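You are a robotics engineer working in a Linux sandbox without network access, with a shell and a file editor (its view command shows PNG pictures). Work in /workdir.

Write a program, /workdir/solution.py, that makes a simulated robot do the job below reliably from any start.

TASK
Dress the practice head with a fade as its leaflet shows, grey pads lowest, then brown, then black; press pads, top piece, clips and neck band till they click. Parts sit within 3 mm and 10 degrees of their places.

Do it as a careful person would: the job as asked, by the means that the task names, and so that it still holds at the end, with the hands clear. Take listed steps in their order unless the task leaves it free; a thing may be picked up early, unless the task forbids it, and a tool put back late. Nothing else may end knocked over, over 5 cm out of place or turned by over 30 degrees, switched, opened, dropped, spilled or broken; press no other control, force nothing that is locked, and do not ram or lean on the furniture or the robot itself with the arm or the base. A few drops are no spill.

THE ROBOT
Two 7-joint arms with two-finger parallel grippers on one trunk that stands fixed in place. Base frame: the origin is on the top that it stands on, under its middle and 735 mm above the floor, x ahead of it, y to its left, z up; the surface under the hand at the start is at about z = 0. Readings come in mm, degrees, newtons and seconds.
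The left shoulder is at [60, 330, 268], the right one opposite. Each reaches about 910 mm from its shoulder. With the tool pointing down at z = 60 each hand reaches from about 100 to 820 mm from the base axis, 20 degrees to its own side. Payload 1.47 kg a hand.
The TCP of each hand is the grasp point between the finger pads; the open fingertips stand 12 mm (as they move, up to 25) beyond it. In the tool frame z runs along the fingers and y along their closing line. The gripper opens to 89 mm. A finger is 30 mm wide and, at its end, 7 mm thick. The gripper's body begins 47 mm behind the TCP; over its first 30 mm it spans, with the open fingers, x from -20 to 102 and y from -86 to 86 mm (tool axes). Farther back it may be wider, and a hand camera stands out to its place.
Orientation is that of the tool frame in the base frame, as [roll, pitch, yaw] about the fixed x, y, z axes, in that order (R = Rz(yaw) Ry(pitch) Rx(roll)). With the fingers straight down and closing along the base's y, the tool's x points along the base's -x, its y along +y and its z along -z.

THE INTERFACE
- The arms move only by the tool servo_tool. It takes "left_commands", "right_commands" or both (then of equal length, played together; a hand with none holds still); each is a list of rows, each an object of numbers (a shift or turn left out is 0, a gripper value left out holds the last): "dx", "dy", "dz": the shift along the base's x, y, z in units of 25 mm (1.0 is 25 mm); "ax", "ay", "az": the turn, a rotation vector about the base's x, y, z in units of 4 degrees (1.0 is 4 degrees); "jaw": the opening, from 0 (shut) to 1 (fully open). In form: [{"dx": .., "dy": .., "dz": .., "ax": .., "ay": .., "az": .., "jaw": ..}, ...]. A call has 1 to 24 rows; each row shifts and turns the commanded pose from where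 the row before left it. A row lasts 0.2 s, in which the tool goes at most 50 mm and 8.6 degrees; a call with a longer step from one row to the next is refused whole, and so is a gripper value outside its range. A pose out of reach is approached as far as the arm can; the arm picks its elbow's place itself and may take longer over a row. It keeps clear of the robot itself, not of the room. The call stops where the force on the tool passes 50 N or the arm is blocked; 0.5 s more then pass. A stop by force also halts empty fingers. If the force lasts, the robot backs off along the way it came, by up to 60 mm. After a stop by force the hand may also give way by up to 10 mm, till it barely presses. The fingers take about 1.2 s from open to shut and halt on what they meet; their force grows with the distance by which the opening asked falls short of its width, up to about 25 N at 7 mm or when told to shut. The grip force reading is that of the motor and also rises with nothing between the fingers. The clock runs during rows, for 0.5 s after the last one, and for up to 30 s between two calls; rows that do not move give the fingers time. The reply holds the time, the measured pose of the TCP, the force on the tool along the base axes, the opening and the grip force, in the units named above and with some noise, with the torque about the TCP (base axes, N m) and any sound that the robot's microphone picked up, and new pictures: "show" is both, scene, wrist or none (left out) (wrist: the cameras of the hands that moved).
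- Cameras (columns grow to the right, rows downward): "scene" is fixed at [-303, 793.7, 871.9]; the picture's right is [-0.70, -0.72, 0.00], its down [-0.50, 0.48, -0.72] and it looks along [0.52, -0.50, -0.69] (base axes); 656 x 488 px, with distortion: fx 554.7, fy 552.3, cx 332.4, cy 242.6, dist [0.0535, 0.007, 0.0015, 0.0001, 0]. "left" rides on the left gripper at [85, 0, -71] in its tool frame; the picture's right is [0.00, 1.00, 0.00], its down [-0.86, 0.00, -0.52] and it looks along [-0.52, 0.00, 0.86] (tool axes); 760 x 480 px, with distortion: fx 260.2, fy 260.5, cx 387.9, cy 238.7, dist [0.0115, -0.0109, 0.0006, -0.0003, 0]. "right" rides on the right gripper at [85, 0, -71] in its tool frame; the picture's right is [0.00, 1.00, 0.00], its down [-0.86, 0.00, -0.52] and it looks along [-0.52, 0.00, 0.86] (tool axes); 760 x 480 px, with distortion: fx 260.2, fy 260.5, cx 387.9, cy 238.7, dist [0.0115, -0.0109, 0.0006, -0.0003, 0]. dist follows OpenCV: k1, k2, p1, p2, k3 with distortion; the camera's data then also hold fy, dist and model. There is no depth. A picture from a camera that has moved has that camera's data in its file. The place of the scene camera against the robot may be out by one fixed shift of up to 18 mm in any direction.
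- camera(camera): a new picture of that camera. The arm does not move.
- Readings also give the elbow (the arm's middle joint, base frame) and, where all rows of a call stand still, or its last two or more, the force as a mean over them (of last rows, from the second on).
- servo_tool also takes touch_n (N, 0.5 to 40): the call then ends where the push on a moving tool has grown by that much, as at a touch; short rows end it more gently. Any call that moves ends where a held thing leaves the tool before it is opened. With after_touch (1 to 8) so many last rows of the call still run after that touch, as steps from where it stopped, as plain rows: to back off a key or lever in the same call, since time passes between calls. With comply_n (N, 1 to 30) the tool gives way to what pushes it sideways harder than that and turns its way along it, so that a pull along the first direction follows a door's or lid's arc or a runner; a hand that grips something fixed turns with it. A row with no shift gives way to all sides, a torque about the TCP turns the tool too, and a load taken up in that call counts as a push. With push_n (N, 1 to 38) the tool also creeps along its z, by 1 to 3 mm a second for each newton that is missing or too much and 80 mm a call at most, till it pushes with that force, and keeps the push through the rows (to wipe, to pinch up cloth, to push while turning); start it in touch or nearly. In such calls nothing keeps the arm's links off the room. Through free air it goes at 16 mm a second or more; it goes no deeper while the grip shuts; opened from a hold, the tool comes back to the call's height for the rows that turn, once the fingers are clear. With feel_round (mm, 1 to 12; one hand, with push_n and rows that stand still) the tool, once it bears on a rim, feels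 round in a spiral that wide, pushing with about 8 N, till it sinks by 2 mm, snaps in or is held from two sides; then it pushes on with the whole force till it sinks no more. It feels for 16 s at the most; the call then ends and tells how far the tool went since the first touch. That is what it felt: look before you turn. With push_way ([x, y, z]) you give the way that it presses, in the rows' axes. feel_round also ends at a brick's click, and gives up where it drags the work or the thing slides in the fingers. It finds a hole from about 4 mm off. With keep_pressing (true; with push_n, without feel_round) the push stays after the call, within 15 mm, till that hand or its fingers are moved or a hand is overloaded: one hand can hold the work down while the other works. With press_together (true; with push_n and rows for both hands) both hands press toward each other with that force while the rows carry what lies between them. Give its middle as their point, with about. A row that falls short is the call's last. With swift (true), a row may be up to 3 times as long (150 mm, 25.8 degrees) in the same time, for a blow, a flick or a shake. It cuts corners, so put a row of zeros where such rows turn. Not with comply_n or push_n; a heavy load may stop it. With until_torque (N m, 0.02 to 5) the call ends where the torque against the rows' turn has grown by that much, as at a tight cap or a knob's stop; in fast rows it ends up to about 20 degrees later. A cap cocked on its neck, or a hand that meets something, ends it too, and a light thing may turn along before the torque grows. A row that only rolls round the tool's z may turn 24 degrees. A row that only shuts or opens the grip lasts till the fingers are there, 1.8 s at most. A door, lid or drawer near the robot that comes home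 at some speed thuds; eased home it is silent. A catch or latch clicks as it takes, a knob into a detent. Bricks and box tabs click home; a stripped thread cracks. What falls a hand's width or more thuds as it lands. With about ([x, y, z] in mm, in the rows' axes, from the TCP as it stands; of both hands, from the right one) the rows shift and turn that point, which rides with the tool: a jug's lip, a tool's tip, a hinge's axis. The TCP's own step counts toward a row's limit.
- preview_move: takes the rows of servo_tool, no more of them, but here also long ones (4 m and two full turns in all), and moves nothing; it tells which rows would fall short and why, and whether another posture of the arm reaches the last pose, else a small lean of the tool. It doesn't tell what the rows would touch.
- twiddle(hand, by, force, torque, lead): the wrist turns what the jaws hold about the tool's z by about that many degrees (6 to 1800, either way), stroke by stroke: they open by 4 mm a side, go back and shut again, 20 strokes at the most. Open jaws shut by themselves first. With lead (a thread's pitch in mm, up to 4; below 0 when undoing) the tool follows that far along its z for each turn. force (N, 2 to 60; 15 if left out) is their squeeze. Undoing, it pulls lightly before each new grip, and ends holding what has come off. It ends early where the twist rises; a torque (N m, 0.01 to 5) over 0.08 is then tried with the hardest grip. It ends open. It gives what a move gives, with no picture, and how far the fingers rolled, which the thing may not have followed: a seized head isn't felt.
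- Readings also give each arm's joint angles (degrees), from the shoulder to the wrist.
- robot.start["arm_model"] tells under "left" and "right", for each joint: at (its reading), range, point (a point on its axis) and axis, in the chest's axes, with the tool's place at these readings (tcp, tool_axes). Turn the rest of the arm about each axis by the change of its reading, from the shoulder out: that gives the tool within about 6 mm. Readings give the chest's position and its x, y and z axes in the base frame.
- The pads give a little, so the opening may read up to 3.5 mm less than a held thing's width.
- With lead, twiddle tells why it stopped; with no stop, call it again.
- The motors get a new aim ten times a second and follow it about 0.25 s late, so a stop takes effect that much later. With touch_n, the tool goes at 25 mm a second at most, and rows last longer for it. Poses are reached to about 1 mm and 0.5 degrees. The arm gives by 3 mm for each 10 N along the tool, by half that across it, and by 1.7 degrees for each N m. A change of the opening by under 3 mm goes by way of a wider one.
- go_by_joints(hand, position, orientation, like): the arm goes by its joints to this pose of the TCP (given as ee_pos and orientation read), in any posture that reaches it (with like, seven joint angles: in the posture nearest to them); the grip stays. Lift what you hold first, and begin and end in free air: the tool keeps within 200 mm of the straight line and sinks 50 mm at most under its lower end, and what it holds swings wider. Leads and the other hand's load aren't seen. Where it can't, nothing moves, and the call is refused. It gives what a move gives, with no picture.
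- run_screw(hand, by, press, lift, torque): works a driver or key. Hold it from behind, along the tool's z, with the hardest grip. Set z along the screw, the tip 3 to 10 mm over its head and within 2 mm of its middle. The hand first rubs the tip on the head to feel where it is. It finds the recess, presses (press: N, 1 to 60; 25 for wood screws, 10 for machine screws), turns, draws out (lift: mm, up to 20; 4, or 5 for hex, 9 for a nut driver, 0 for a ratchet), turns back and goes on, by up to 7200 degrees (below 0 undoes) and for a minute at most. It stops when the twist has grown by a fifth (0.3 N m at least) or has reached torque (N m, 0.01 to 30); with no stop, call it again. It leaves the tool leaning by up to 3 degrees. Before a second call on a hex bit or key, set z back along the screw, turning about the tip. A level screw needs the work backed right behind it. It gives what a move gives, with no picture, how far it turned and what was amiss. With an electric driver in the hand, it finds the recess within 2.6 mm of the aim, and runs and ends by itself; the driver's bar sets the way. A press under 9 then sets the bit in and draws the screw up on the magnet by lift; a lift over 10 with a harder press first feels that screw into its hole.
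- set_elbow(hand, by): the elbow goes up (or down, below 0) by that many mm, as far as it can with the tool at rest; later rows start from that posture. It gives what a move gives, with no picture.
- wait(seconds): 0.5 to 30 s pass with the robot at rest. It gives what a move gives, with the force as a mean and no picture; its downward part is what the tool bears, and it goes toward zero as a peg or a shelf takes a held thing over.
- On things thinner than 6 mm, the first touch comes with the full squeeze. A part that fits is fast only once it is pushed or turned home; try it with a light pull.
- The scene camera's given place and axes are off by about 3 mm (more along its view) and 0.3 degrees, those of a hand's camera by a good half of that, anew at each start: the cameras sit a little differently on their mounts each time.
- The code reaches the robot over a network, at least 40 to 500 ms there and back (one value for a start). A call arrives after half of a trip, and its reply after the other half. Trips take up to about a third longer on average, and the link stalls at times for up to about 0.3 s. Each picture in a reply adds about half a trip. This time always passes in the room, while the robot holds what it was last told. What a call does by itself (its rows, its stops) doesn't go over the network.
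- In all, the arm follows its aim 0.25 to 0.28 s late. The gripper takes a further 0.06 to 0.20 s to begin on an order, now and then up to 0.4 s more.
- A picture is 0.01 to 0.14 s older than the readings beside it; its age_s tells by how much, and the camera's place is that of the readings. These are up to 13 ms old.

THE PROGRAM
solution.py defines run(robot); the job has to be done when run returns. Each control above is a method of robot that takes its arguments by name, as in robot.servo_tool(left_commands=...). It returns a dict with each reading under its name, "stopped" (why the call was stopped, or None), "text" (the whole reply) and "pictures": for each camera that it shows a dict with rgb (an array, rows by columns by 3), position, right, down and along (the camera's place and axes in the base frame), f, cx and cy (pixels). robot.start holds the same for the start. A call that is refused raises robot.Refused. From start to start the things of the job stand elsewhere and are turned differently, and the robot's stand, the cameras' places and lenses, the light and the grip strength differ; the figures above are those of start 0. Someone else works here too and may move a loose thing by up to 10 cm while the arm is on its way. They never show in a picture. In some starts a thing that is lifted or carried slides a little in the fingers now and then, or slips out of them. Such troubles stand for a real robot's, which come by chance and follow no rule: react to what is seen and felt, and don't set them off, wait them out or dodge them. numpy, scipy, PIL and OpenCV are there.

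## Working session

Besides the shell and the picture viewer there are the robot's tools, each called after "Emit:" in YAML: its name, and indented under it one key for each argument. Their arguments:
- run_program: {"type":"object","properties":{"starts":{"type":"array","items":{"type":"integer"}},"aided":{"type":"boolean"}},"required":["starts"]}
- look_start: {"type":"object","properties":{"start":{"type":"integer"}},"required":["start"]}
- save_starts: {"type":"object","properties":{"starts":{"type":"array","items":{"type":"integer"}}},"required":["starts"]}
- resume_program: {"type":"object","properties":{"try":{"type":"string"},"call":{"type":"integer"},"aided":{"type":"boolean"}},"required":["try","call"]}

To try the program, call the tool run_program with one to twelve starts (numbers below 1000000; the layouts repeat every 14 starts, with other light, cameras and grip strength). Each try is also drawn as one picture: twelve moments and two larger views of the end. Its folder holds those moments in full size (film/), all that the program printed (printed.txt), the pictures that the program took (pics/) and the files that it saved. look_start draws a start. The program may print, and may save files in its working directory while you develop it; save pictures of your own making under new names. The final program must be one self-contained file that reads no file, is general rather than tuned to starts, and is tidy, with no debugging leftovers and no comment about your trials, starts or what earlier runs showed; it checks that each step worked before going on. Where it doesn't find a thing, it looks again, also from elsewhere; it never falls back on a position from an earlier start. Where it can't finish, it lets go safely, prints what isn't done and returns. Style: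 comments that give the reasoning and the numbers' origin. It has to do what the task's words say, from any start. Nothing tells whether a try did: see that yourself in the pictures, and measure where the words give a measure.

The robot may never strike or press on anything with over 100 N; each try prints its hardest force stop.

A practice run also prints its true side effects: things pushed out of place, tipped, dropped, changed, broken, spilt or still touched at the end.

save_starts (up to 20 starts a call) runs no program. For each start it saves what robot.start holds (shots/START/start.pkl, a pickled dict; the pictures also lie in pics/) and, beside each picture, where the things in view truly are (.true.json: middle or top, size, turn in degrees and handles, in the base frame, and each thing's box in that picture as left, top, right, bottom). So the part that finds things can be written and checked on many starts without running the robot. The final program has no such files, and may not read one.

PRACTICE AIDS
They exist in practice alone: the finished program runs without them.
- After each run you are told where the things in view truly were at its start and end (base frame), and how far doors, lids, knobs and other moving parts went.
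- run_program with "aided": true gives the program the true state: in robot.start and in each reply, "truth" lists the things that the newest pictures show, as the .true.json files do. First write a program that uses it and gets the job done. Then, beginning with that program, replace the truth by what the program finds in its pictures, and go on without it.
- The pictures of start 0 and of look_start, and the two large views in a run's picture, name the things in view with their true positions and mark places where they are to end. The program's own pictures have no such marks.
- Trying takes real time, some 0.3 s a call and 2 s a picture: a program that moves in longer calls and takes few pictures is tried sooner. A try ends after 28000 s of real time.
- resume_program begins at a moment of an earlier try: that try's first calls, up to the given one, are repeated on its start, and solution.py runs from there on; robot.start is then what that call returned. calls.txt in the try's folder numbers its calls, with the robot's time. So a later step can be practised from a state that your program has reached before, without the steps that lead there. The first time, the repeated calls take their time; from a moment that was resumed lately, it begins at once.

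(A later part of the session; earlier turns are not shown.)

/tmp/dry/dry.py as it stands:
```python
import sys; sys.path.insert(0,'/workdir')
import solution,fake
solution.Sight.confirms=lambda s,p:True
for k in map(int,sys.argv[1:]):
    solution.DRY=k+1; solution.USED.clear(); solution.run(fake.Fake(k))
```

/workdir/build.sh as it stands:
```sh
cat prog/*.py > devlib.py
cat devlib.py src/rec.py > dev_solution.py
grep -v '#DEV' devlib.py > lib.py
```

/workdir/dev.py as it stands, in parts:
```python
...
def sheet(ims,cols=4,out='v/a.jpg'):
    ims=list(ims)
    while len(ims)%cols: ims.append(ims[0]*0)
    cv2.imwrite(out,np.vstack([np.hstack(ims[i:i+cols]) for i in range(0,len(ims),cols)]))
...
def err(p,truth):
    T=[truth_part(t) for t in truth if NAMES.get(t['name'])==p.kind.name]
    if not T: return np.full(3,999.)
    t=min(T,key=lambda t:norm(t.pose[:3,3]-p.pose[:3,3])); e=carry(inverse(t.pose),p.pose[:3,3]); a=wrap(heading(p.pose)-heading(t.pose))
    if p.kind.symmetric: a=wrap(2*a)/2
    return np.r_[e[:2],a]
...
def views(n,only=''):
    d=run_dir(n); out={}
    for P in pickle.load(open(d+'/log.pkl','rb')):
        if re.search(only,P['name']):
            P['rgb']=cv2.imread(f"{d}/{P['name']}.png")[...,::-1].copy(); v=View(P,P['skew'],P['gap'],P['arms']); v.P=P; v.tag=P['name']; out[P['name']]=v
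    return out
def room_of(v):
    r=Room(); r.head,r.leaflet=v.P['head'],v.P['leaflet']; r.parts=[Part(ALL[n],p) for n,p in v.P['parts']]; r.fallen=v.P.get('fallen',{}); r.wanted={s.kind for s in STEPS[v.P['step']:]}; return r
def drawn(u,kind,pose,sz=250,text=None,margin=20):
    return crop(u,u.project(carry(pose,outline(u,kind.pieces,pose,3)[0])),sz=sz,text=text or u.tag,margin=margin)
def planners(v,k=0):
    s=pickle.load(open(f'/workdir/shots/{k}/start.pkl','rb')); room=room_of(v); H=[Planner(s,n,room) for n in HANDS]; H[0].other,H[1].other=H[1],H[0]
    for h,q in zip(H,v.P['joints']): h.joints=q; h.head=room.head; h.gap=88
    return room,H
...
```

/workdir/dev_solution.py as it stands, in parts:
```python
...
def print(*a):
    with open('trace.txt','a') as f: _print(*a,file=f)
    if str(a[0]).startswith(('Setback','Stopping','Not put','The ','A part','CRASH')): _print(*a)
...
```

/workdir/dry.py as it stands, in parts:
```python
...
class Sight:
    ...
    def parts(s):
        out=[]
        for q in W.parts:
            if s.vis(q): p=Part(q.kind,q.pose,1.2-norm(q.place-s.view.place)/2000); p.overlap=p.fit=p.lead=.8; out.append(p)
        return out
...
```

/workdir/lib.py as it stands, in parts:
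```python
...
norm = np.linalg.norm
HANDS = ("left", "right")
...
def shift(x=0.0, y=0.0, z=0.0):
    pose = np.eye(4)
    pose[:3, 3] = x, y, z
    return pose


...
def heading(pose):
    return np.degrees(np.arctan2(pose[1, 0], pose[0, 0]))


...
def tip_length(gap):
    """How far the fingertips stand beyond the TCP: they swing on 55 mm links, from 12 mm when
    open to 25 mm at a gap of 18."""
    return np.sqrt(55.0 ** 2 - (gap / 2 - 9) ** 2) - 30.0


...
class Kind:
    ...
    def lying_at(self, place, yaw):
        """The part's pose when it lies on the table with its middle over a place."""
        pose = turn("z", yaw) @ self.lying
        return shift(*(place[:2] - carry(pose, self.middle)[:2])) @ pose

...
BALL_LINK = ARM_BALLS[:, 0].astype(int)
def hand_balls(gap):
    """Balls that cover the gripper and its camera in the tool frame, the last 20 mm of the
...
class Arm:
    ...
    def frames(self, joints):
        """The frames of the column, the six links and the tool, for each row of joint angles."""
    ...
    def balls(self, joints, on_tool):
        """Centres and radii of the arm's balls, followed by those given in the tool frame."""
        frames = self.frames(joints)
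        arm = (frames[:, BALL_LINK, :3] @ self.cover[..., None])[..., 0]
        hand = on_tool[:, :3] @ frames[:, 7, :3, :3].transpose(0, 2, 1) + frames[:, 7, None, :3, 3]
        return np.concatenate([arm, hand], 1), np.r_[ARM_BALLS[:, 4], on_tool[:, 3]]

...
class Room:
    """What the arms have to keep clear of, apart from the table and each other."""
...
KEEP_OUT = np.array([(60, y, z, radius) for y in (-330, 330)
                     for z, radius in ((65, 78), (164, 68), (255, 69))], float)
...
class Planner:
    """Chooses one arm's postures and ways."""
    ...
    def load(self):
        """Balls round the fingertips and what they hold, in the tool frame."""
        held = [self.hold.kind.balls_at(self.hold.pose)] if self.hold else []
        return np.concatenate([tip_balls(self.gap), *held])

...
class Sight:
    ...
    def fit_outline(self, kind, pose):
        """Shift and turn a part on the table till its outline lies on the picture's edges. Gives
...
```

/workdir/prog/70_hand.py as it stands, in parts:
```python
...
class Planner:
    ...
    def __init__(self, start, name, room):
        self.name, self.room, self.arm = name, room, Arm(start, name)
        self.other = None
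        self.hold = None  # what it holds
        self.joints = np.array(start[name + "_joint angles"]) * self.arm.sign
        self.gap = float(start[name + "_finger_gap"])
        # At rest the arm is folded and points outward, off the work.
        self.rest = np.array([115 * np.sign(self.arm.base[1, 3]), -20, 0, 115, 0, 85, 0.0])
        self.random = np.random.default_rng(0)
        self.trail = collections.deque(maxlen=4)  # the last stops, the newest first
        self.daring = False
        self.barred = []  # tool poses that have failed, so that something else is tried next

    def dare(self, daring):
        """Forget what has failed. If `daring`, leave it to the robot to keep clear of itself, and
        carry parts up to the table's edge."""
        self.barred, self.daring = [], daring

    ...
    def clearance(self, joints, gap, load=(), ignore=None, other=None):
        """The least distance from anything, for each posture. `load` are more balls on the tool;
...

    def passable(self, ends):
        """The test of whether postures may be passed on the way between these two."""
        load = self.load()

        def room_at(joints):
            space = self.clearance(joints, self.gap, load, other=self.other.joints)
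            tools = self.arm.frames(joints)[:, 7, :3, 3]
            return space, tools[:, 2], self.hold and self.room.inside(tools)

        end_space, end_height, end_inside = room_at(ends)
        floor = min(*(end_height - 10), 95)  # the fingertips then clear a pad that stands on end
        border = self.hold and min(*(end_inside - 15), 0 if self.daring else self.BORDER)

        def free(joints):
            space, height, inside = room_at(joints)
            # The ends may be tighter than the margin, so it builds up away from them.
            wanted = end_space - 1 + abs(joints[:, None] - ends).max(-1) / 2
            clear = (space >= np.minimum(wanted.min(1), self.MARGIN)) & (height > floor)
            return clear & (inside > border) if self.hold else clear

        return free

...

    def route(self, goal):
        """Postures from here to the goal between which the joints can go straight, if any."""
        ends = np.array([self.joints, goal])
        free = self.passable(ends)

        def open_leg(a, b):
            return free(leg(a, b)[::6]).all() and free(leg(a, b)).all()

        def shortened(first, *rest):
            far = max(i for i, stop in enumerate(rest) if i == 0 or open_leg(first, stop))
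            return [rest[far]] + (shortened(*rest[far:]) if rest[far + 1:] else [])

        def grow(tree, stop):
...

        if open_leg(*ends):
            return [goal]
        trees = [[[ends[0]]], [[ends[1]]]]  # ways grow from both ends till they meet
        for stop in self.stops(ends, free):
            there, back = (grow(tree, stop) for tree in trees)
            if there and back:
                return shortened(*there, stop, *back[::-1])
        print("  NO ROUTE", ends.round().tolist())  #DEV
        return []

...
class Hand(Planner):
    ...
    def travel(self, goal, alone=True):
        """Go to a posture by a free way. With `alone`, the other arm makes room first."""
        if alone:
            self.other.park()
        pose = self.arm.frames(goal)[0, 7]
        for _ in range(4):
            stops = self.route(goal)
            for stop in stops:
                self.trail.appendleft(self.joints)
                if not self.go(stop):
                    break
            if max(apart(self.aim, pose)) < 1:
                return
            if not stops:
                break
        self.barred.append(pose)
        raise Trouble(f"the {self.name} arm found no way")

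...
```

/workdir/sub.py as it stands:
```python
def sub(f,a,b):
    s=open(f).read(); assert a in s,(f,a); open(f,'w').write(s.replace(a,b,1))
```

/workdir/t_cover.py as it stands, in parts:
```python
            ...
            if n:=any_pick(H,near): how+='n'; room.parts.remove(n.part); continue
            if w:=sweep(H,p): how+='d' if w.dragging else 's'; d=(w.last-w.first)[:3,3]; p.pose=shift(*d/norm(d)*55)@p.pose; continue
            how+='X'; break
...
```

```bash
cd /workdir && cat > t_m.py <<'E'
from dev import *
import os
s=pickle.load(open('/workdir/shots/0/start.pkl','rb')); room=Room(); H=[Planner(s,n,room) for n in HANDS]; H[0].other,H[1].other=H[1],H[0]
for d in sorted(glob.glob('runs/0[123]*')):
    if not os.path.exists(d+'/goes.pkl'): continue
    G=pickle.load(open(d+'/goes.pkl','rb'))
    if not isinstance(G,tuple): continue
    for m in G[1]:
        h=H[m['hand']=='right']; gap=m['gap']
        fingers = [(0, side * gap / 2, tip_length(gap) - 10, 18) for side in (-1, 1)]
        c,r=h.arm.balls(m['q'][None],np.r_[hand_balls(gap),fingers]); link=np.r_[BALL_LINK,np.full(len(r)-len(BALL_LINK),7)]
        D=norm(c[0][:,None]-KEEP_OUT[:,:3],axis=-1)-r[:,None]-KEEP_OUT[:,3]; D[link<4]=999; i,j=np.unravel_index(D.argmin(),D.shape)
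        print(d[5:],m['hand'],m['why'],gap,round(D.min(),1),'ball',i-len(BALL_LINK),'ko',j%3,(c[0][i]-[*KEEP_OUT[j,:2],0]).round())
E
python3 t_m.py
```

```text
027_start29 left  the robot's body; 69.7 2.5 ball 2 ko 1 [ 89.  37. 168.]
027_start29 left  the robot's body; 88.4 -1.0 ball 15 ko 0 [57. 76. 64.]
027_start29 left  the robot's body; 60.0 2.5 ball 2 ko 1 [ 88.  36. 181.]
027_start29 left  the robot's body; 69.8 3.9 ball 2 ko 1 [ 89.  39. 151.]
027_start29 left  the robot's body; 88.3 -1.0 ball 15 ko 0 [57. 75. 59.]
027_start29 left  the robot's body; 69.8 6.6 ball 16 ko 0 [103.   0.  65.]
028_start38 right  the robot's body; 0.0 7.4 ball 15 ko 0 [100.  23.  79.]
028_start38 right  the robot's body; 0.0 7.3 ball 15 ko 0 [100.  24.  79.]
028_start38 right  the robot's body; 0.0 6.2 ball 15 ko 0 [99. 24. 77.]
028_start38 right  the robot's body; 0.0 7.3 ball 15 ko 0 [100.  24.  78.]
028_start38 right  the robot's body; 0.0 7.3 ball 15 ko 0 [100.  24.  78.]
028_start38 left  the robot's body; 76.7 5.8 ball 15 ko 0 [67. 71. 36.]
030_start46 right  the robot's body; 0.0 8.5 ball 15 ko 0 [-68.  77.  45.]
030_start46 left  the robot's body; 88.8 9.4 ball 15 ko 0 [-77.  71.  62.]
030_start46 left  the robot's body; 79.9 12.1 ball 16 ko 0 [-79.  70.  41.]
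030_start46 right  the robot's body; 88.7 8.7 ball 15 ko 0 [-77.  71.  62.]
030_start46 left  the robot's body; 88.8 10.9 ball 16 ko 0 [-75.  71.  38.]
```

```bash
cd /workdir && python3 - <<'E'
from sub import sub
f='prog/70_hand.py'
sub(f,'collections.deque(maxlen=4)','collections.deque(maxlen=8)')
sub(f,'def passable(self, ends):','def passable(self, ends, margin=MARGIN):')
sub(f,'np.minimum(wanted.min(1), self.MARGIN))','np.minimum(wanted.min(1), margin))')
sub(f,'def route(self, goal):','def route(self, goal, margin=MARGIN):')
sub(f,'free = self.passable(ends)\n','free = self.passable(ends, margin)\n')
sub(f,'stops = self.route(goal)\n','stops = self.route(goal) or self.route(goal, self.MARGIN / 2)\n')
sub(f,'print("  NO ROUTE", ends','print("  NO ROUTE", margin, ends')
E
sh build.sh; sed -i "s/if w.dragging/if w.manner=='drag'/" t_cover.py
cat > t_r.py <<'E'
from dev import *
G,M=pickle.load(open('runs/030_start46/goes.pkl','rb'))
v=list(views('30.46','^152').values())[0]; room,H=planners(v,46%14); h=H[1]; H[0].joints=H[0].rest
for x in H: x.dare(True)
for n,gap in ((152,88),(263,88)):
    g=[g for g in G if g['n']<n and g['hand']=='right' and g['got'] is not None]
    h.joints=g[-1]['got'] if n==152 else np.array([43.0, 42.0, 91.0, 150.0, 147.0, -68.0, -135.0]); print(h.clearance(h.joints[None],88,h.load(),other=H[0].joints),h.arm.frames(h.joints)[0,7,:3,3],[x['a'].round().tolist() for x in g[-4:]],g[-1]['got'])
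    for tr in (0,1):
        h.trail.clear()
        if tr: h.trail.extendleft([x['a'] for x in g[-8:]])
        print(n,tr,[[len(h.route(h.rest,m)) for m in (18,9)] for i in range(3)])
E
python3 t_r.py | grep -v "NO ROUTE"
```

```text
[4.5] [ -37.52 -187.26   62.55] [[153.0, -35.0, -24.0, 147.0, 166.0, -66.0, -161.0], [135.0, -40.0, 45.0, 133.0, 118.0, -20.0, -139.0], [112.0, -45.0, 116.0, 116.0, 80.0, 27.0, -127.0], [124.0, -8.0, 64.0, 130.0, 30.0, 82.0, -100.0]] [ 18.6 -49.9 115.4 134.2  22.8  94.4 142.6]
152 0 [[0, 0], [4, 0], [0, 0]]
152 1 [[0, 4], [3, 4], [3, 4]]
[11.44] [  10.12 -216.31  107.09] [[35.0, -30.0, 100.0, 144.0, 26.0, 89.0, 143.0], [34.0, -27.0, 98.0, 123.0, 40.0, 50.0, 98.0], [68.0, -24.0, 84.0, 127.0, 80.0, -11.0, 44.0], [42.0, 16.0, 117.0, 152.0, 154.0, -36.0, -66.0]] [  43.5   41.6   90.6  149.6  146.9  -67.6 -134.9]
263 0 [[0, 6], [0, 0], [0, 3]]
263 1 [[4, 4], [5, 4], [5, 4]]
```

```bash
cd /workdir && cat > t_a.py <<'E'
from dev import *
for v in views('30.49','07[69]_measure').values():
    for p in Sight(v,room_of(v)).parts():
        if p.kind.name=='grey': print(v.tag,p.place,round(heading(p.pose)),round(p.fit,2),round(p.lead,2),err(p,v.P['truth']))
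E
python3 t_a.py; (timeout 500 python3 dry.py 0.0 1 3 | tail -4) & (timeout 500 python3 dry.py 0.1 1 5 | tail -12); wait
```

```text
076_measure [351.21 -33.97   7.57] 142 0.6 0.04 [-1.59 -0.23  1.27]
079_measure [350.67 -32.87   7.57] 142 0.57 0.05 [-0.48 -0.75  1.17]
3 cpu 67 calls 326 pics 81 relays 2 legs 38 len 5193 peril 103 maxz 321 The head is dressed.
5 cpu 198 calls 577 pics 129 relays 7 legs 53 len 8874 peril 194 maxz 364 drop grey [-131.  129.] | drop grey/over [ 11. 111.] | drop grey [  4. 292.] | drop brown [-62. 181.] | drop top [128. 252.] | drop top/over [108. 108.] | drop top [ 52. 191.] | drop top/overT [ 73. 194.] | drop top [113.  97.] | Setback: no hand can get at the top piece. | Stopping: dev.
```

```bash
cd /workdir && cat > t_a.py <<'E'
from dev import *
ims=[]
for v in views('30.49','07[69]_measure').values():
    s=Sight(v,room_of(v))
    for p in s.parts():
        if p.kind.name=='grey':
            ims.append(drawn(v,p.kind,p.pose,sz=330))
            pose=p.kind.lying_at(p.place,heading(p.pose)+180)
            q,f=max((s.fit_outline(p.kind, shift(*pose[:2, :2] @ off) @ pose) for off in ((0, 0), (4, 0), (-4, 0), (0, 3), (0, -3))),key=lambda x:x[1])
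            ims.append(drawn(v,p.kind,q,sz=330,text='wrong %.2f'%f)); print(v.place,p.place)
sheet(ims)
E
python3 t_a.py
```

```text
[238.37  53.25 147.28] [351.21 -33.97   7.57]
[278.79  84.78 145.98] [350.67 -32.87   7.57]
```

View /workdir/v/a.jpg

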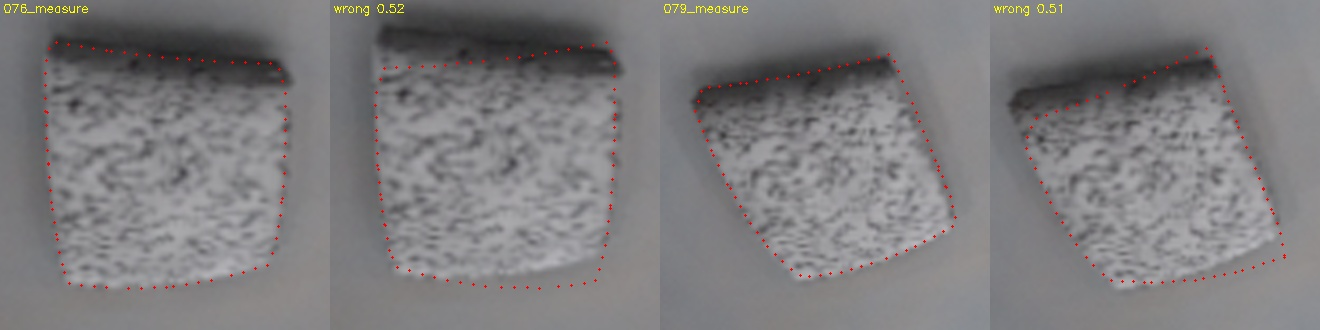

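```bash
cd /workdir && sh build.sh && cp -r prog prog_031 && sed 's/if self.setbacks > 12: raise.*//' dev_solution.py > solution.py && python3 -c "import solution"
```

```text
(no output)
```

Emit:
run_program:
  starts: [52,53,56,57,58,59,60,61,62,63,64,65]
  aided: false

```text
start 52: the program ran to its end; ended at 1036 s after 472 calls; force stops 0; side effects: none; picture: runs/031_start52/film.png
truly, at the start (base frame, mm): stubble pad middle [170.0, -133.0, 7.0], turned -69.0 degrees; stubble pad middle [423.0, 349.0, 7.0], turned 141.0 degrees; stubble pad middle [377.0, -198.0, 7.0], turned -123.0 degrees; short hair pad middle [197.0, 48.0, 10.0], turned 172.0 degrees; short hair pad middle [529.0, 20.0, 10.0], turned -34.0 degrees; short hair pad middle [147.0, -253.0, 10.0], turned -1.0 degrees; long hair pad middle [271.0, 297.0, 11.0], turned -78.0 degrees; long hair pad middle [292.0, 144.0, 11.0], turned -111.0 degrees; long hair pad middle [292.0, -195.0, 11.0], turned -109.0 degrees; top hair piece middle [485.0, 197.0, 24.0], turned -96.0 degrees; orange claw clip middle [411.0, -344.0, 15.0], turned -165.0 degrees; pink claw clip middle [349.0, -373.0, 15.0], turned 43.0 degrees; neck band middle [233.0, -484.0, 28.0], turned -134.0 degrees
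truly, at the end (base frame, mm): stubble pad middle [305.0, -55.0, 194.0], turned -90.0 degrees; stubble pad middle [312.0, -5.0, 178.0], turned -106.0 degrees; stubble pad middle [312.0, -105.0, 178.0], turned -74.0 degrees; short hair pad middle [348.0, 2.0, 203.0], turned 74.0 degrees; short hair pad middle [340.0, -55.0, 221.0], turned -90.0 degrees; short hair pad middle [348.0, -112.0, 203.0], turned 105.0 degrees; long hair pad middle [386.0, -55.0, 230.0], turned -90.0 degrees; long hair pad middle [392.0, -3.0, 213.0], turned -106.0 degrees; long hair pad middle [392.0, -106.0, 213.0], turned -74.0 degrees; top hair piece middle [450.0, -55.0, 192.0], turned -90.0 degrees; orange claw clip middle [458.0, -35.0, 227.0], turned -90.0 degrees; pink claw clip middle [458.0, -75.0, 227.0], turned -90.0 degrees; neck band middle [266.0, -55.0, 117.0], turned 90.0 degrees
Setback: the grey pad is no longer where it was.
Setback: the grey pad didn't show clearly where it was expected.
Setback: the fingers didn't get hold of the black pad.
The head is dressed.

start 53: the program ran to its end; ended at 868 s after 442 calls; force stops 0; side effects: none; picture: runs/031_start53/film.png
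truly, at the start (base frame, mm): stubble pad middle [250.0, 336.0, 7.0], turned 146.0 degrees; stubble pad middle [99.0, -3.0, 7.0], turned -118.0 degrees; stubble pad middle [201.0, -472.0, 7.0], turned -69.0 degrees; short hair pad middle [361.0, 309.0, 10.0], turned -78.0 degrees; short hair pad middle [100.0, 87.0, 10.0], turned -81.0 degrees; short hair pad middle [302.0, -486.0, 10.0], turned -89.0 degrees; long hair pad middle [213.0, 207.0, 11.0], turned -95.0 degrees; long hair pad middle [218.0, 9.0, 11.0], turned -104.0 degrees; long hair pad middle [222.0, -373.0, 11.0], turned -87.0 degrees; top hair piece middle [501.0, 115.0, 24.0], turned -61.0 degrees; orange claw clip middle [404.0, -433.0, 15.0], turned 103.0 degrees; pink claw clip middle [335.0, -225.0, 15.0], turned -162.0 degrees; neck band middle [371.0, -368.0, 28.0], turned -175.0 degrees
truly, at the end (base frame, mm): stubble pad middle [262.0, -55.0, 178.0], turned -106.0 degrees; stubble pad middle [255.0, -105.0, 194.0], turned -90.0 degrees; stubble pad middle [262.0, -155.0, 178.0], turned -74.0 degrees; short hair pad middle [298.0, -48.0, 203.0], turned -107.0 degrees; short hair pad middle [290.0, -105.0, 221.0], turned -90.0 degrees; short hair pad middle [298.0, -162.0, 203.0], turned -74.0 degrees; long hair pad middle [342.0, -53.0, 213.0], turned -106.0 degrees; long hair pad middle [342.0, -157.0, 213.0], turned -73.0 degrees; long hair pad middle [336.0, -105.0, 230.0], turned -91.0 degrees; top hair piece middle [400.0, -105.0, 192.0], turned -90.0 degrees; orange claw clip middle [408.0, -85.0, 227.0], turned -91.0 degrees; pink claw clip middle [408.0, -125.0, 227.0], turned 90.0 degrees; neck band middle [216.0, -105.0, 117.0], turned -90.0 degrees
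The head is dressed.

start 56: the program ran to its end; ended at 802 s after 435 calls; force stops 0; side effects: none; picture: runs/031_start56/film.png
truly, at the start (base frame, mm): stubble pad middle [247.0, 390.0, 7.0], turned 170.0 degrees; stubble pad middle [187.0, 598.0, 7.0], turned -143.0 degrees; stubble pad middle [451.0, -234.0, 7.0], turned -28.0 degrees; short hair pad middle [271.0, 251.0, 10.0], turned 158.0 degrees; short hair pad middle [364.0, 538.0, 10.0], turned 25.0 degrees; short hair pad middle [373.0, -22.0, 10.0], turned -154.0 degrees; long hair pad middle [134.0, 475.0, 11.0], turned -55.0 degrees; long hair pad middle [335.0, 421.0, 11.0], turned -106.0 degrees; long hair pad middle [122.0, -56.0, 11.0], turned -84.0 degrees; top hair piece middle [493.0, 365.0, 24.0], turned -105.0 degrees; orange claw clip middle [351.0, -125.0, 15.0], turned 6.0 degrees; pink claw clip middle [214.0, 34.0, 15.0], turned -72.0 degrees; neck band middle [256.0, -229.0, 28.0], turned 18.0 degrees
truly, at the end (base frame, mm): stubble pad middle [312.0, 195.0, 178.0], turned -107.0 degrees; stubble pad middle [312.0, 95.0, 178.0], turned -74.0 degrees; stubble pad middle [305.0, 145.0, 194.0], turned -90.0 degrees; short hair pad middle [348.0, 88.0, 203.0], turned -74.0 degrees; short hair pad middle [347.0, 202.0, 203.0], turned 74.0 degrees; short hair pad middle [340.0, 145.0, 221.0], turned -89.0 degrees; long hair pad middle [392.0, 94.0, 213.0], turned -74.0 degrees; long hair pad middle [392.0, 197.0, 213.0], turned -106.0 degrees; long hair pad middle [386.0, 145.0, 230.0], turned -90.0 degrees; top hair piece middle [450.0, 145.0, 192.0], turned -90.0 degrees; orange claw clip middle [458.0, 165.0, 227.0], turned 90.0 degrees;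 pink claw clip middle [458.0, 125.0, 227.0], turned -90.0 degrees; neck band middle [266.0, 145.0, 117.0], turned -90.0 degrees
The head is dressed.

start 57: the program ran to its end; ended at 935 s after 422 calls; force stops 0; side effects: none; picture: runs/031_start57/film.png
truly, at the start (base frame, mm): stubble pad middle [77.0, 528.0, 7.0], turned -11.0 degrees; stubble pad middle [28.0, 636.0, 7.0], turned -161.0 degrees; stubble pad middle [402.0, 238.0, 7.0], turned -172.0 degrees; short hair pad middle [413.0, 845.0, 10.0], turned 95.0 degrees; short hair pad middle [254.0, 595.0, 10.0], turned 118.0 degrees; short hair pad middle [319.0, 323.0, 10.0], turned 17.0 degrees; long hair pad middle [256.0, 833.0, 11.0], turned -66.0 degrees; long hair pad middle [342.0, 700.0, 11.0], turned -124.0 degrees; long hair pad middle [292.0, 137.0, 11.0], turned -99.0 degrees; top hair piece middle [472.0, 556.0, 24.0], turned -81.0 degrees; orange claw clip middle [428.0, 314.0, 15.0], turned 116.0 degrees; pink claw clip middle [408.0, 163.0, 15.0], turned 35.0 degrees; neck band middle [132.0, 158.0, 28.0], turned 147.0 degrees
truly, at the end (base frame, mm): stubble pad middle [305.0, 445.0, 194.0], turned -90.0 degrees; stubble pad middle [311.0, 495.0, 178.0], turned -106.0 degrees; stubble pad middle [311.0, 395.0, 178.0], turned -74.0 degrees; short hair pad middle [347.0, 502.0, 203.0], turned -106.0 degrees; short hair pad middle [340.0, 445.0, 221.0], turned 90.0 degrees; short hair pad middle [347.0, 388.0, 203.0], turned 105.0 degrees; long hair pad middle [385.0, 445.0, 230.0], turned -88.0 degrees; long hair pad middle [392.0, 497.0, 213.0], turned -106.0 degrees; long hair pad middle [392.0, 394.0, 213.0], turned -74.0 degrees; top hair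 piece middle [450.0, 445.0, 192.0], turned -90.0 degrees; orange claw clip middle [458.0, 465.0, 227.0], turned -90.0 degrees; pink claw clip middle [458.0, 425.0, 227.0], turned -90.0 degrees; neck band middle [265.0, 445.0, 117.0], turned -90.0 degrees
Setback: the brown pad is no longer where it was.
The head is dressed.

start 58: the program ran to its end; ended at 913 s after 452 calls; force stops 0; side effects: none; picture: runs/031_start58/film.png
truly, at the start (base frame, mm): stubble pad middle [85.0, 159.0, 7.0], turned 25.0 degrees; stubble pad middle [388.0, 425.0, 7.0], turned -43.0 degrees; stubble pad middle [411.0, -175.0, 7.0], turned -101.0 degrees; short hair pad middle [112.0, 470.0, 10.0], turned 63.0 degrees; short hair pad middle [229.0, 154.0, 10.0], turned -83.0 degrees; short hair pad middle [140.0, 24.0, 10.0], turned -76.0 degrees; long hair pad middle [268.0, 335.0, 11.0], turned -82.0 degrees; long hair pad middle [319.0, 167.0, 11.0], turned -101.0 degrees; long hair pad middle [167.0, -196.0, 11.0], turned -89.0 degrees; top hair piece middle [458.0, 232.0, 24.0], turned -86.0 degrees; orange claw clip middle [502.0, 107.0, 15.0], turned 158.0 degrees; pink claw clip middle [372.0, -72.0, 15.0], turned -48.0 degrees; neck band middle [440.0, -286.0, 28.0], turned -50.0 degrees
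truly, at the end (base frame, mm): stubble pad middle [312.0, -5.0, 178.0], turned -74.0 degrees; stubble pad middle [312.0, 95.0, 178.0], turned -106.0 degrees; stubble pad middle [305.0, 45.0, 194.0], turned -90.0 degrees; short hair pad middle [340.0, 45.0, 221.0], turned 89.0 degrees; short hair pad middle [348.0, 102.0, 203.0], turned 75.0 degrees; short hair pad middle [348.0, -12.0, 203.0], turned 106.0 degrees; long hair pad middle [386.0, 45.0, 230.0], turned -90.0 degrees; long hair pad middle [392.0, -6.0, 213.0], turned -74.0 degrees; long hair pad middle [392.0, 97.0, 213.0], turned -106.0 degrees; top hair piece middle [450.0, 45.0, 192.0], turned -90.0 degrees; orange claw clip middle [458.0, 65.0, 227.0], turned -90.0 degrees; pink claw clip middle [458.0, 25.0, 227.0], turned -90.0 degrees; neck band middle [266.0, 45.0, 117.0], turned 90.0 degrees
Setback: the fingers didn't get hold of the grey pad.
Setback: the grey pad didn't show clearly where it was expected.
The head is dressed.

start 59: the program ran to its end; ended at 1216 s after 564 calls; force stops 0; side effects: none; picture: runs/031_start59/film.png
truly, at the start (base frame, mm): stubble pad middle [144.0, 168.0, 7.0], turned 84.0 degrees; stubble pad middle [483.0, 368.0, 7.0], turned 179.0 degrees; short hair pad middle [273.0, 245.0, 10.0], turned -75.0 degrees; short hair pad middle [378.0, 178.0, 10.0], turned -111.0 degrees; short hair pad middle [194.0, -104.0, 10.0], turned 91.0 degrees; long hair pad middle [329.0, 377.0, 11.0], turned -65.0 degrees; long hair pad middle [396.0, 276.0, 11.0], turned -76.0 degrees; long hair pad middle [279.0, -289.0, 11.0], turned -78.0 degrees; top hair piece middle [529.0, 225.0, 24.0], turned -72.0 degrees; orange claw clip middle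 [374.0, -309.0, 15.0], turned 84.0 degrees; pink claw clip middle [305.0, -371.0, 15.0], turned 102.0 degrees; neck band middle [554.0, 83.0, 28.0], turned -32.0 degrees
truly, at the end (base frame, mm): long hair pad middle [392.0, -56.0, 213.0], turned -75.0 degrees; long hair pad middle [392.0, 47.0, 213.0], turned -105.0 degrees; long hair pad middle [386.0, -5.0, 230.0], turned -89.0 degrees; top hair piece middle [450.0, -5.0, 192.0], turned -90.0 degrees; orange claw clip middle [458.0, 15.0, 227.0], turned 90.0 degrees; pink claw clip middle [458.0, -25.0, 227.0], turned 90.0 degrees; neck band middle [266.0, -5.0, 117.0], turned 90.0 degrees
Setback: the brown pad has slid too deep into the fingers.
Setback: the brown pad slipped out of the fingers.
Setback: the black pad didn't show clearly where it was expected.
Setback: the black pad has slid too deep into the fingers.
Setback: the pink clip slipped out of the fingers.
The head is dressed.

start 60: the program ran to its end; ended at 953 s after 504 calls; force stops 0; side effects: none; picture: runs/031_start60/film.png
truly, at the start (base frame, mm): stubble pad middle [357.0, 202.0, 7.0], turned 10.0 degrees; stubble pad middle [544.0, -67.0, 7.0], turned -140.0 degrees; stubble pad middle [35.0, -179.0, 7.0], turned 49.0 degrees; short hair pad middle [26.0, 104.0, 10.0], turned -142.0 degrees; short hair pad middle [251.0, 85.0, 10.0], turned 61.0 degrees; short hair pad middle [214.0, -273.0, 10.0], turned -62.0 degrees; long hair pad middle [194.0, 276.0, 11.0], turned -100.0 degrees; long hair pad middle [357.0, 38.0, 11.0], turned -129.0 degrees; long hair pad middle [170.0, -378.0, 11.0], turned -97.0 degrees; top hair piece middle [487.0, 136.0, 24.0], turned -92.0 degrees; orange claw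 clip middle [468.0, -59.0, 15.0], turned 170.0 degrees; pink claw clip middle [251.0, -414.0, 15.0], turned -61.0 degrees; neck band middle [338.0, -256.0, 28.0], turned -51.0 degrees
truly, at the end (base frame, mm): stubble pad middle [262.0, -55.0, 178.0], turned -106.0 degrees; stubble pad middle [262.0, -155.0, 178.0], turned -74.0 degrees; stubble pad middle [255.0, -105.0, 194.0], turned -90.0 degrees; short hair pad middle [298.0, -48.0, 203.0], turned 74.0 degrees; short hair pad middle [298.0, -162.0, 203.0], turned -74.0 degrees; short hair pad middle [290.0, -105.0, 221.0], turned -90.0 degrees; long hair pad middle [342.0, -53.0, 213.0], turned -106.0 degrees; long hair pad middle [336.0, -105.0, 230.0], turned -90.0 degrees; long hair pad middle [342.0, -156.0, 213.0], turned -74.0 degrees; top hair piece middle [400.0, -105.0, 192.0], turned -89.0 degrees; orange claw clip middle [408.0, -85.0, 227.0], turned -90.0 degrees; pink claw clip middle [408.0, -125.0, 227.0], turned 90.0 degrees; neck band middle [216.0, -105.0, 117.0], turned 90.0 degrees
The head is dressed.

start 61: the program ran to its end; ended at 925 s after 462 calls; force stops 0; side effects: none; picture: runs/031_start61/film.png
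truly, at the start (base frame, mm): stubble pad middle [160.0, -283.0, 7.0], turned -157.0 degrees; stubble pad middle [467.0, 173.0, 7.0], turned -76.0 degrees; stubble pad middle [119.0, -113.0, 7.0], turned 107.0 degrees; short hair pad middle [88.0, 94.0, 10.0], turned 145.0 degrees; short hair pad middle [282.0, 67.0, 10.0], turned 158.0 degrees; short hair pad middle [330.0, -543.0, 10.0], turned -55.0 degrees; long hair pad middle [241.0, 231.0, 11.0], turned -74.0 degrees; long hair pad middle [370.0, 110.0, 11.0], turned -79.0 degrees; long hair pad middle [354.0, -426.0, 11.0], turned -65.0 degrees; top hair piece middle [578.0, -29.0, 24.0], turned -92.0 degrees; orange claw clip middle [256.0, -473.0, 15.0], turned 132.0 degrees; pink claw clip middle [337.0, -265.0, 15.0], turned 129.0 degrees; neck band middle [149.0, -519.0, 28.0], turned 127.0 degrees
truly, at the end (base frame, mm): stubble pad middle [312.0, -205.0, 178.0], turned -73.0 degrees; stubble pad middle [312.0, -105.0, 178.0], turned -106.0 degrees; stubble pad middle [305.0, -155.0, 194.0], turned -90.0 degrees; short hair pad middle [348.0, -212.0, 203.0], turned -73.0 degrees; short hair pad middle [348.0, -98.0, 203.0], turned 75.0 degrees; short hair pad middle [340.0, -155.0, 221.0], turned 90.0 degrees; long hair pad middle [386.0, -155.0, 230.0], turned -91.0 degrees; long hair pad middle [392.0, -103.0, 213.0], turned -106.0 degrees; long hair pad middle [392.0, -207.0, 213.0], turned -73.0 degrees; top hair piece middle [450.0, -155.0, 192.0], turned -90.0 degrees; orange claw clip middle [458.0, -135.0, 227.0], turned -90.0 degrees; pink claw clip middle [458.0, -175.0, 227.0], turned -90.0 degrees; neck band middle [266.0, -155.0, 117.0], turned 90.0 degrees
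Setback: the grey pad didn't show clearly where it was expected.
Setback: the grey pad didn't show clearly where it was expected.
Setback: the grey pad didn't show clearly where it was expected.
The head is dressed.

start 62: the program ran to its end; ended at 900 s after 404 calls; force stops 0; side effects: none; picture: runs/031_start62/film.png
truly, at the start (base frame, mm): stubble pad middle [162.0, 438.0, 7.0], turned -118.0 degrees; stubble pad middle [294.0, 410.0, 7.0], turned 72.0 degrees; stubble pad middle [392.0, -308.0, 7.0], turned -164.0 degrees; short hair pad middle [71.0, 171.0, 10.0], turned 47.0 degrees; short hair pad middle [548.0, 26.0, 10.0], turned -65.0 degrees; short hair pad middle [431.0, -191.0, 10.0], turned 23.0 degrees; long hair pad middle [270.0, 292.0, 11.0], turned -64.0 degrees; long hair pad middle [380.0, 240.0, 11.0], turned -68.0 degrees; long hair pad middle [258.0, -169.0, 11.0], turned -109.0 degrees; top hair piece middle [510.0, 279.0, 24.0], turned -99.0 degrees; orange claw clip middle [225.0, -380.0, 15.0], turned 46.0 degrees; pink claw clip middle [183.0, -255.0, 15.0], turned -70.0 degrees; neck band middle [250.0, -69.0, 28.0], turned 165.0 degrees; practice head leaflet middle [593.0, -252.0, 133.0], turned -87.0 degrees
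truly, at the end (base frame, mm): stubble pad middle [312.0, -5.0, 178.0], turned -74.0 degrees; stubble pad middle [312.0, 95.0, 178.0], turned -106.0 degrees; stubble pad middle [305.0, 45.0, 194.0], turned -90.0 degrees; short hair pad middle [340.0, 45.0, 221.0], turned -91.0 degrees; short hair pad middle [348.0, -12.0, 203.0], turned 107.0 degrees; short hair pad middle [348.0, 102.0, 203.0], turned 75.0 degrees; long hair pad middle [392.0, -6.0, 213.0], turned -75.0 degrees; long hair pad middle [392.0, 97.0, 213.0], turned -106.0 degrees; long hair pad middle [386.0, 45.0, 230.0], turned -89.0 degrees; top hair piece middle [450.0, 45.0, 192.0], turned -90.0 degrees; orange claw clip middle [458.0, 65.0, 227.0], turned -90.0 degrees; pink claw clip middle [458.0, 25.0, 227.0], turned 90.0 degrees; neck band middle [266.0, 45.0, 117.0], turned -90.0 degrees
The head is dressed.

start 63: the program ran to its end; ended at 1241 s after 603 calls; force stops 0; side effects: none; picture: runs/031_start63/film.png
truly, at the start (base frame, mm): stubble pad middle [350.0, -33.0, 7.0], turned 141.0 degrees; stubble pad middle [274.0, 86.0, 7.0], turned -130.0 degrees; stubble pad middle [412.0, -438.0, 7.0], turned 72.0 degrees; short hair pad middle [100.0, 16.0, 10.0], turned -1.0 degrees; short hair pad middle [564.0, -174.0, 10.0], turned 27.0 degrees; short hair pad middle [205.0, -315.0, 10.0], turned 30.0 degrees; long hair pad middle [240.0, 225.0, 11.0], turned -106.0 degrees; long hair pad middle [377.0, 73.0, 11.0], turned -103.0 degrees; long hair pad middle [222.0, -417.0, 11.0], turned -112.0 degrees; top hair piece middle [483.0, -39.0, 24.0], turned -92.0 degrees; orange claw clip middle [218.0, -498.0, 15.0], turned -41.0 degrees; pink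 claw clip middle [318.0, -495.0, 15.0], turned 93.0 degrees; neck band middle [363.0, -353.0, 28.0], turned -7.0 degrees
truly, at the end (base frame, mm): stubble pad middle [312.0, -205.0, 178.0], turned -74.0 degrees; stubble pad middle [312.0, -105.0, 178.0], turned -106.0 degrees; stubble pad middle [305.0, -155.0, 194.0], turned -90.0 degrees; short hair pad middle [348.0, -98.0, 203.0], turned 73.0 degrees; short hair pad middle [348.0, -212.0, 203.0], turned 106.0 degrees; short hair pad middle [340.0, -155.0, 221.0], turned 90.0 degrees; long hair pad middle [386.0, -155.0, 230.0], turned -89.0 degrees; long hair pad middle [392.0, -103.0, 213.0], turned -105.0 degrees; long hair pad middle [392.0, -206.0, 213.0], turned -74.0 degrees; top hair piece middle [450.0, -155.0, 192.0], turned -90.0 degrees; orange claw clip middle [458.0, -135.0, 227.0], turned -90.0 degrees; pink claw clip middle [458.0, -175.0, 227.0], turned -90.0 degrees; neck band middle [266.0, -155.0, 117.0], turned 90.0 degrees
Setback: the grey pad slipped out of the fingers.
Setback: the grey pad didn't show clearly where it was expected.
Setback: the grey pad didn't show clearly where it was expected.
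Setback: the grey pad didn't show clearly where it was expected.
Setback: the grey pad didn't show clearly where it was expected.
Setback: the grey pad slipped out of the fingers.
Setback: the grey pad has slid too far in the fingers.
Setback: the neck band slipped out of the fingers.
Setback: the neck band slipped out of the fingers.
Setback: the neck band slipped out of the fingers.
The head is dressed.

start 64: the program ran to its end; ended at 1222 s after 553 calls; force stops 0; side effects: none; picture: runs/031_start64/film.png
truly, at the start (base frame, mm): stubble pad middle [154.0, 46.0, 7.0], turned 153.0 degrees; stubble pad middle [401.0, 378.0, 7.0], turned -163.0 degrees; stubble pad middle [325.0, -454.0, 7.0], turned -23.0 degrees; short hair pad middle [117.0, 213.0, 10.0], turned -151.0 degrees; short hair pad middle [358.0, 65.0, 10.0], turned -110.0 degrees; short hair pad middle [285.0, -310.0, 10.0], turned 155.0 degrees; long hair pad middle [278.0, 217.0, 11.0], turned -80.0 degrees; long hair pad middle [360.0, 201.0, 11.0], turned -90.0 degrees; long hair pad middle [197.0, -196.0, 11.0], turned -58.0 degrees; top hair piece middle [488.0, 196.0, 24.0], turned -56.0 degrees; orange claw clip middle [435.0, -400.0, 15.0], turned -147.0 degrees; pink claw clip middle [75.0, -224.0, 15.0], turned 134.0 degrees; neck band middle [319.0, -194.0, 28.0], turned 168.0 degrees; practice head leaflet middle [584.0, -231.0, 133.0], turned -90.0 degrees
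truly, at the end (base frame, mm): stubble pad middle [312.0, -5.0, 178.0], turned -106.0 degrees; stubble pad middle [305.0, -55.0, 194.0], turned -90.0 degrees; stubble pad middle [312.0, -105.0, 178.0], turned -73.0 degrees; short hair pad middle [340.0, -55.0, 221.0], turned -90.0 degrees; short hair pad middle [348.0, -112.0, 203.0], turned -74.0 degrees; short hair pad middle [348.0, 2.0, 203.0], turned -106.0 degrees; long hair pad middle [392.0, -3.0, 213.0], turned -106.0 degrees; long hair pad middle [386.0, -55.0, 230.0], turned -90.0 degrees; long hair pad middle [392.0, -107.0, 213.0], turned -75.0 degrees; top hair piece middle [450.0, -55.0, 192.0], turned -90.0 degrees; orange claw clip middle [458.0, -35.0, 227.0], turned -90.0 degrees; pink claw clip middle [458.0, -75.0, 227.0], turned -90.0 degrees; neck band middle [266.0, -55.0, 117.0], turned -90.0 degrees
Setback: the fingers didn't get hold of the black pad.
Setback: the black pad didn't show clearly where it was expected.
Setback: the neck band slipped out of the fingers.
Setback: the left arm stopped: stopped (left hand): the held thing left the tool; the commanded pose is now the measured one.
Setback: the neck band is no longer where it was.
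Setback: the neck band touched something above the table.
The head is dressed.

start 65: the program ran to its end; ended at 1262 s after 607 calls; force stops 0; side effects: none; picture: runs/031_start65/film.png
truly, at the start (base frame, mm): stubble pad middle [224.0, 391.0, 7.0], turned -32.0 degrees; stubble pad middle [368.0, 364.0, 7.0], turned -36.0 degrees; stubble pad middle [565.0, 95.0, 7.0], turned 167.0 degrees; short hair pad middle [73.0, 188.0, 10.0], turned -107.0 degrees; short hair pad middle [310.0, 110.0, 10.0], turned -57.0 degrees; short hair pad middle [220.0, -99.0, 10.0], turned 161.0 degrees; long hair pad middle [235.0, 238.0, 11.0], turned -88.0 degrees; long hair pad middle [335.0, 266.0, 11.0], turned -70.0 degrees; long hair pad middle [376.0, -148.0, 11.0], turned -44.0 degrees; top hair piece middle [483.0, 223.0, 24.0], turned -104.0 degrees; orange claw clip middle [461.0, 108.0, 15.0], turned -111.0 degrees; pink claw clip middle [537.0, 16.0, 15.0], turned 141.0 degrees; neck band middle [330.0, -436.0, 28.0], turned 136.0 degrees
truly, at the end (base frame, mm): stubble pad middle [312.0, 45.0, 178.0], turned -107.0 degrees; stubble pad middle [312.0, -55.0, 178.0], turned -73.0 degrees; stubble pad middle [305.0, -5.0, 194.0], turned -90.0 degrees; short hair pad middle [348.0, 52.0, 203.0], turned -106.0 degrees; short hair pad middle [348.0, -62.0, 203.0], turned 106.0 degrees; short hair pad middle [340.0, -5.0, 221.0], turned 90.0 degrees; long hair pad middle [386.0, -5.0, 230.0], turned -91.0 degrees; long hair pad middle [392.0, 47.0, 213.0], turned -105.0 degrees; long hair pad middle [392.0, -56.0, 213.0], turned -73.0 degrees; top hair piece middle [450.0, -5.0, 192.0], turned -90.0 degrees; orange claw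 clip middle [458.0, 15.0, 227.0], turned 90.0 degrees; pink claw clip middle [458.0, -25.0, 227.0], turned -90.0 degrees; neck band middle [266.0, -5.0, 117.0], turned -90.0 degrees
Setback: the fingers didn't get hold of the brown pad.
Setback: the brown pad didn't show clearly where it was expected.
Setback: the neck band slipped out of the fingers.
Setback: the neck band is no longer where it was.
Setback: the fingers didn't get hold of the neck band.
Setback: the neck band touched something above the table.
Setback: the neck band slipped out of the fingers.
The head is dressed.
```

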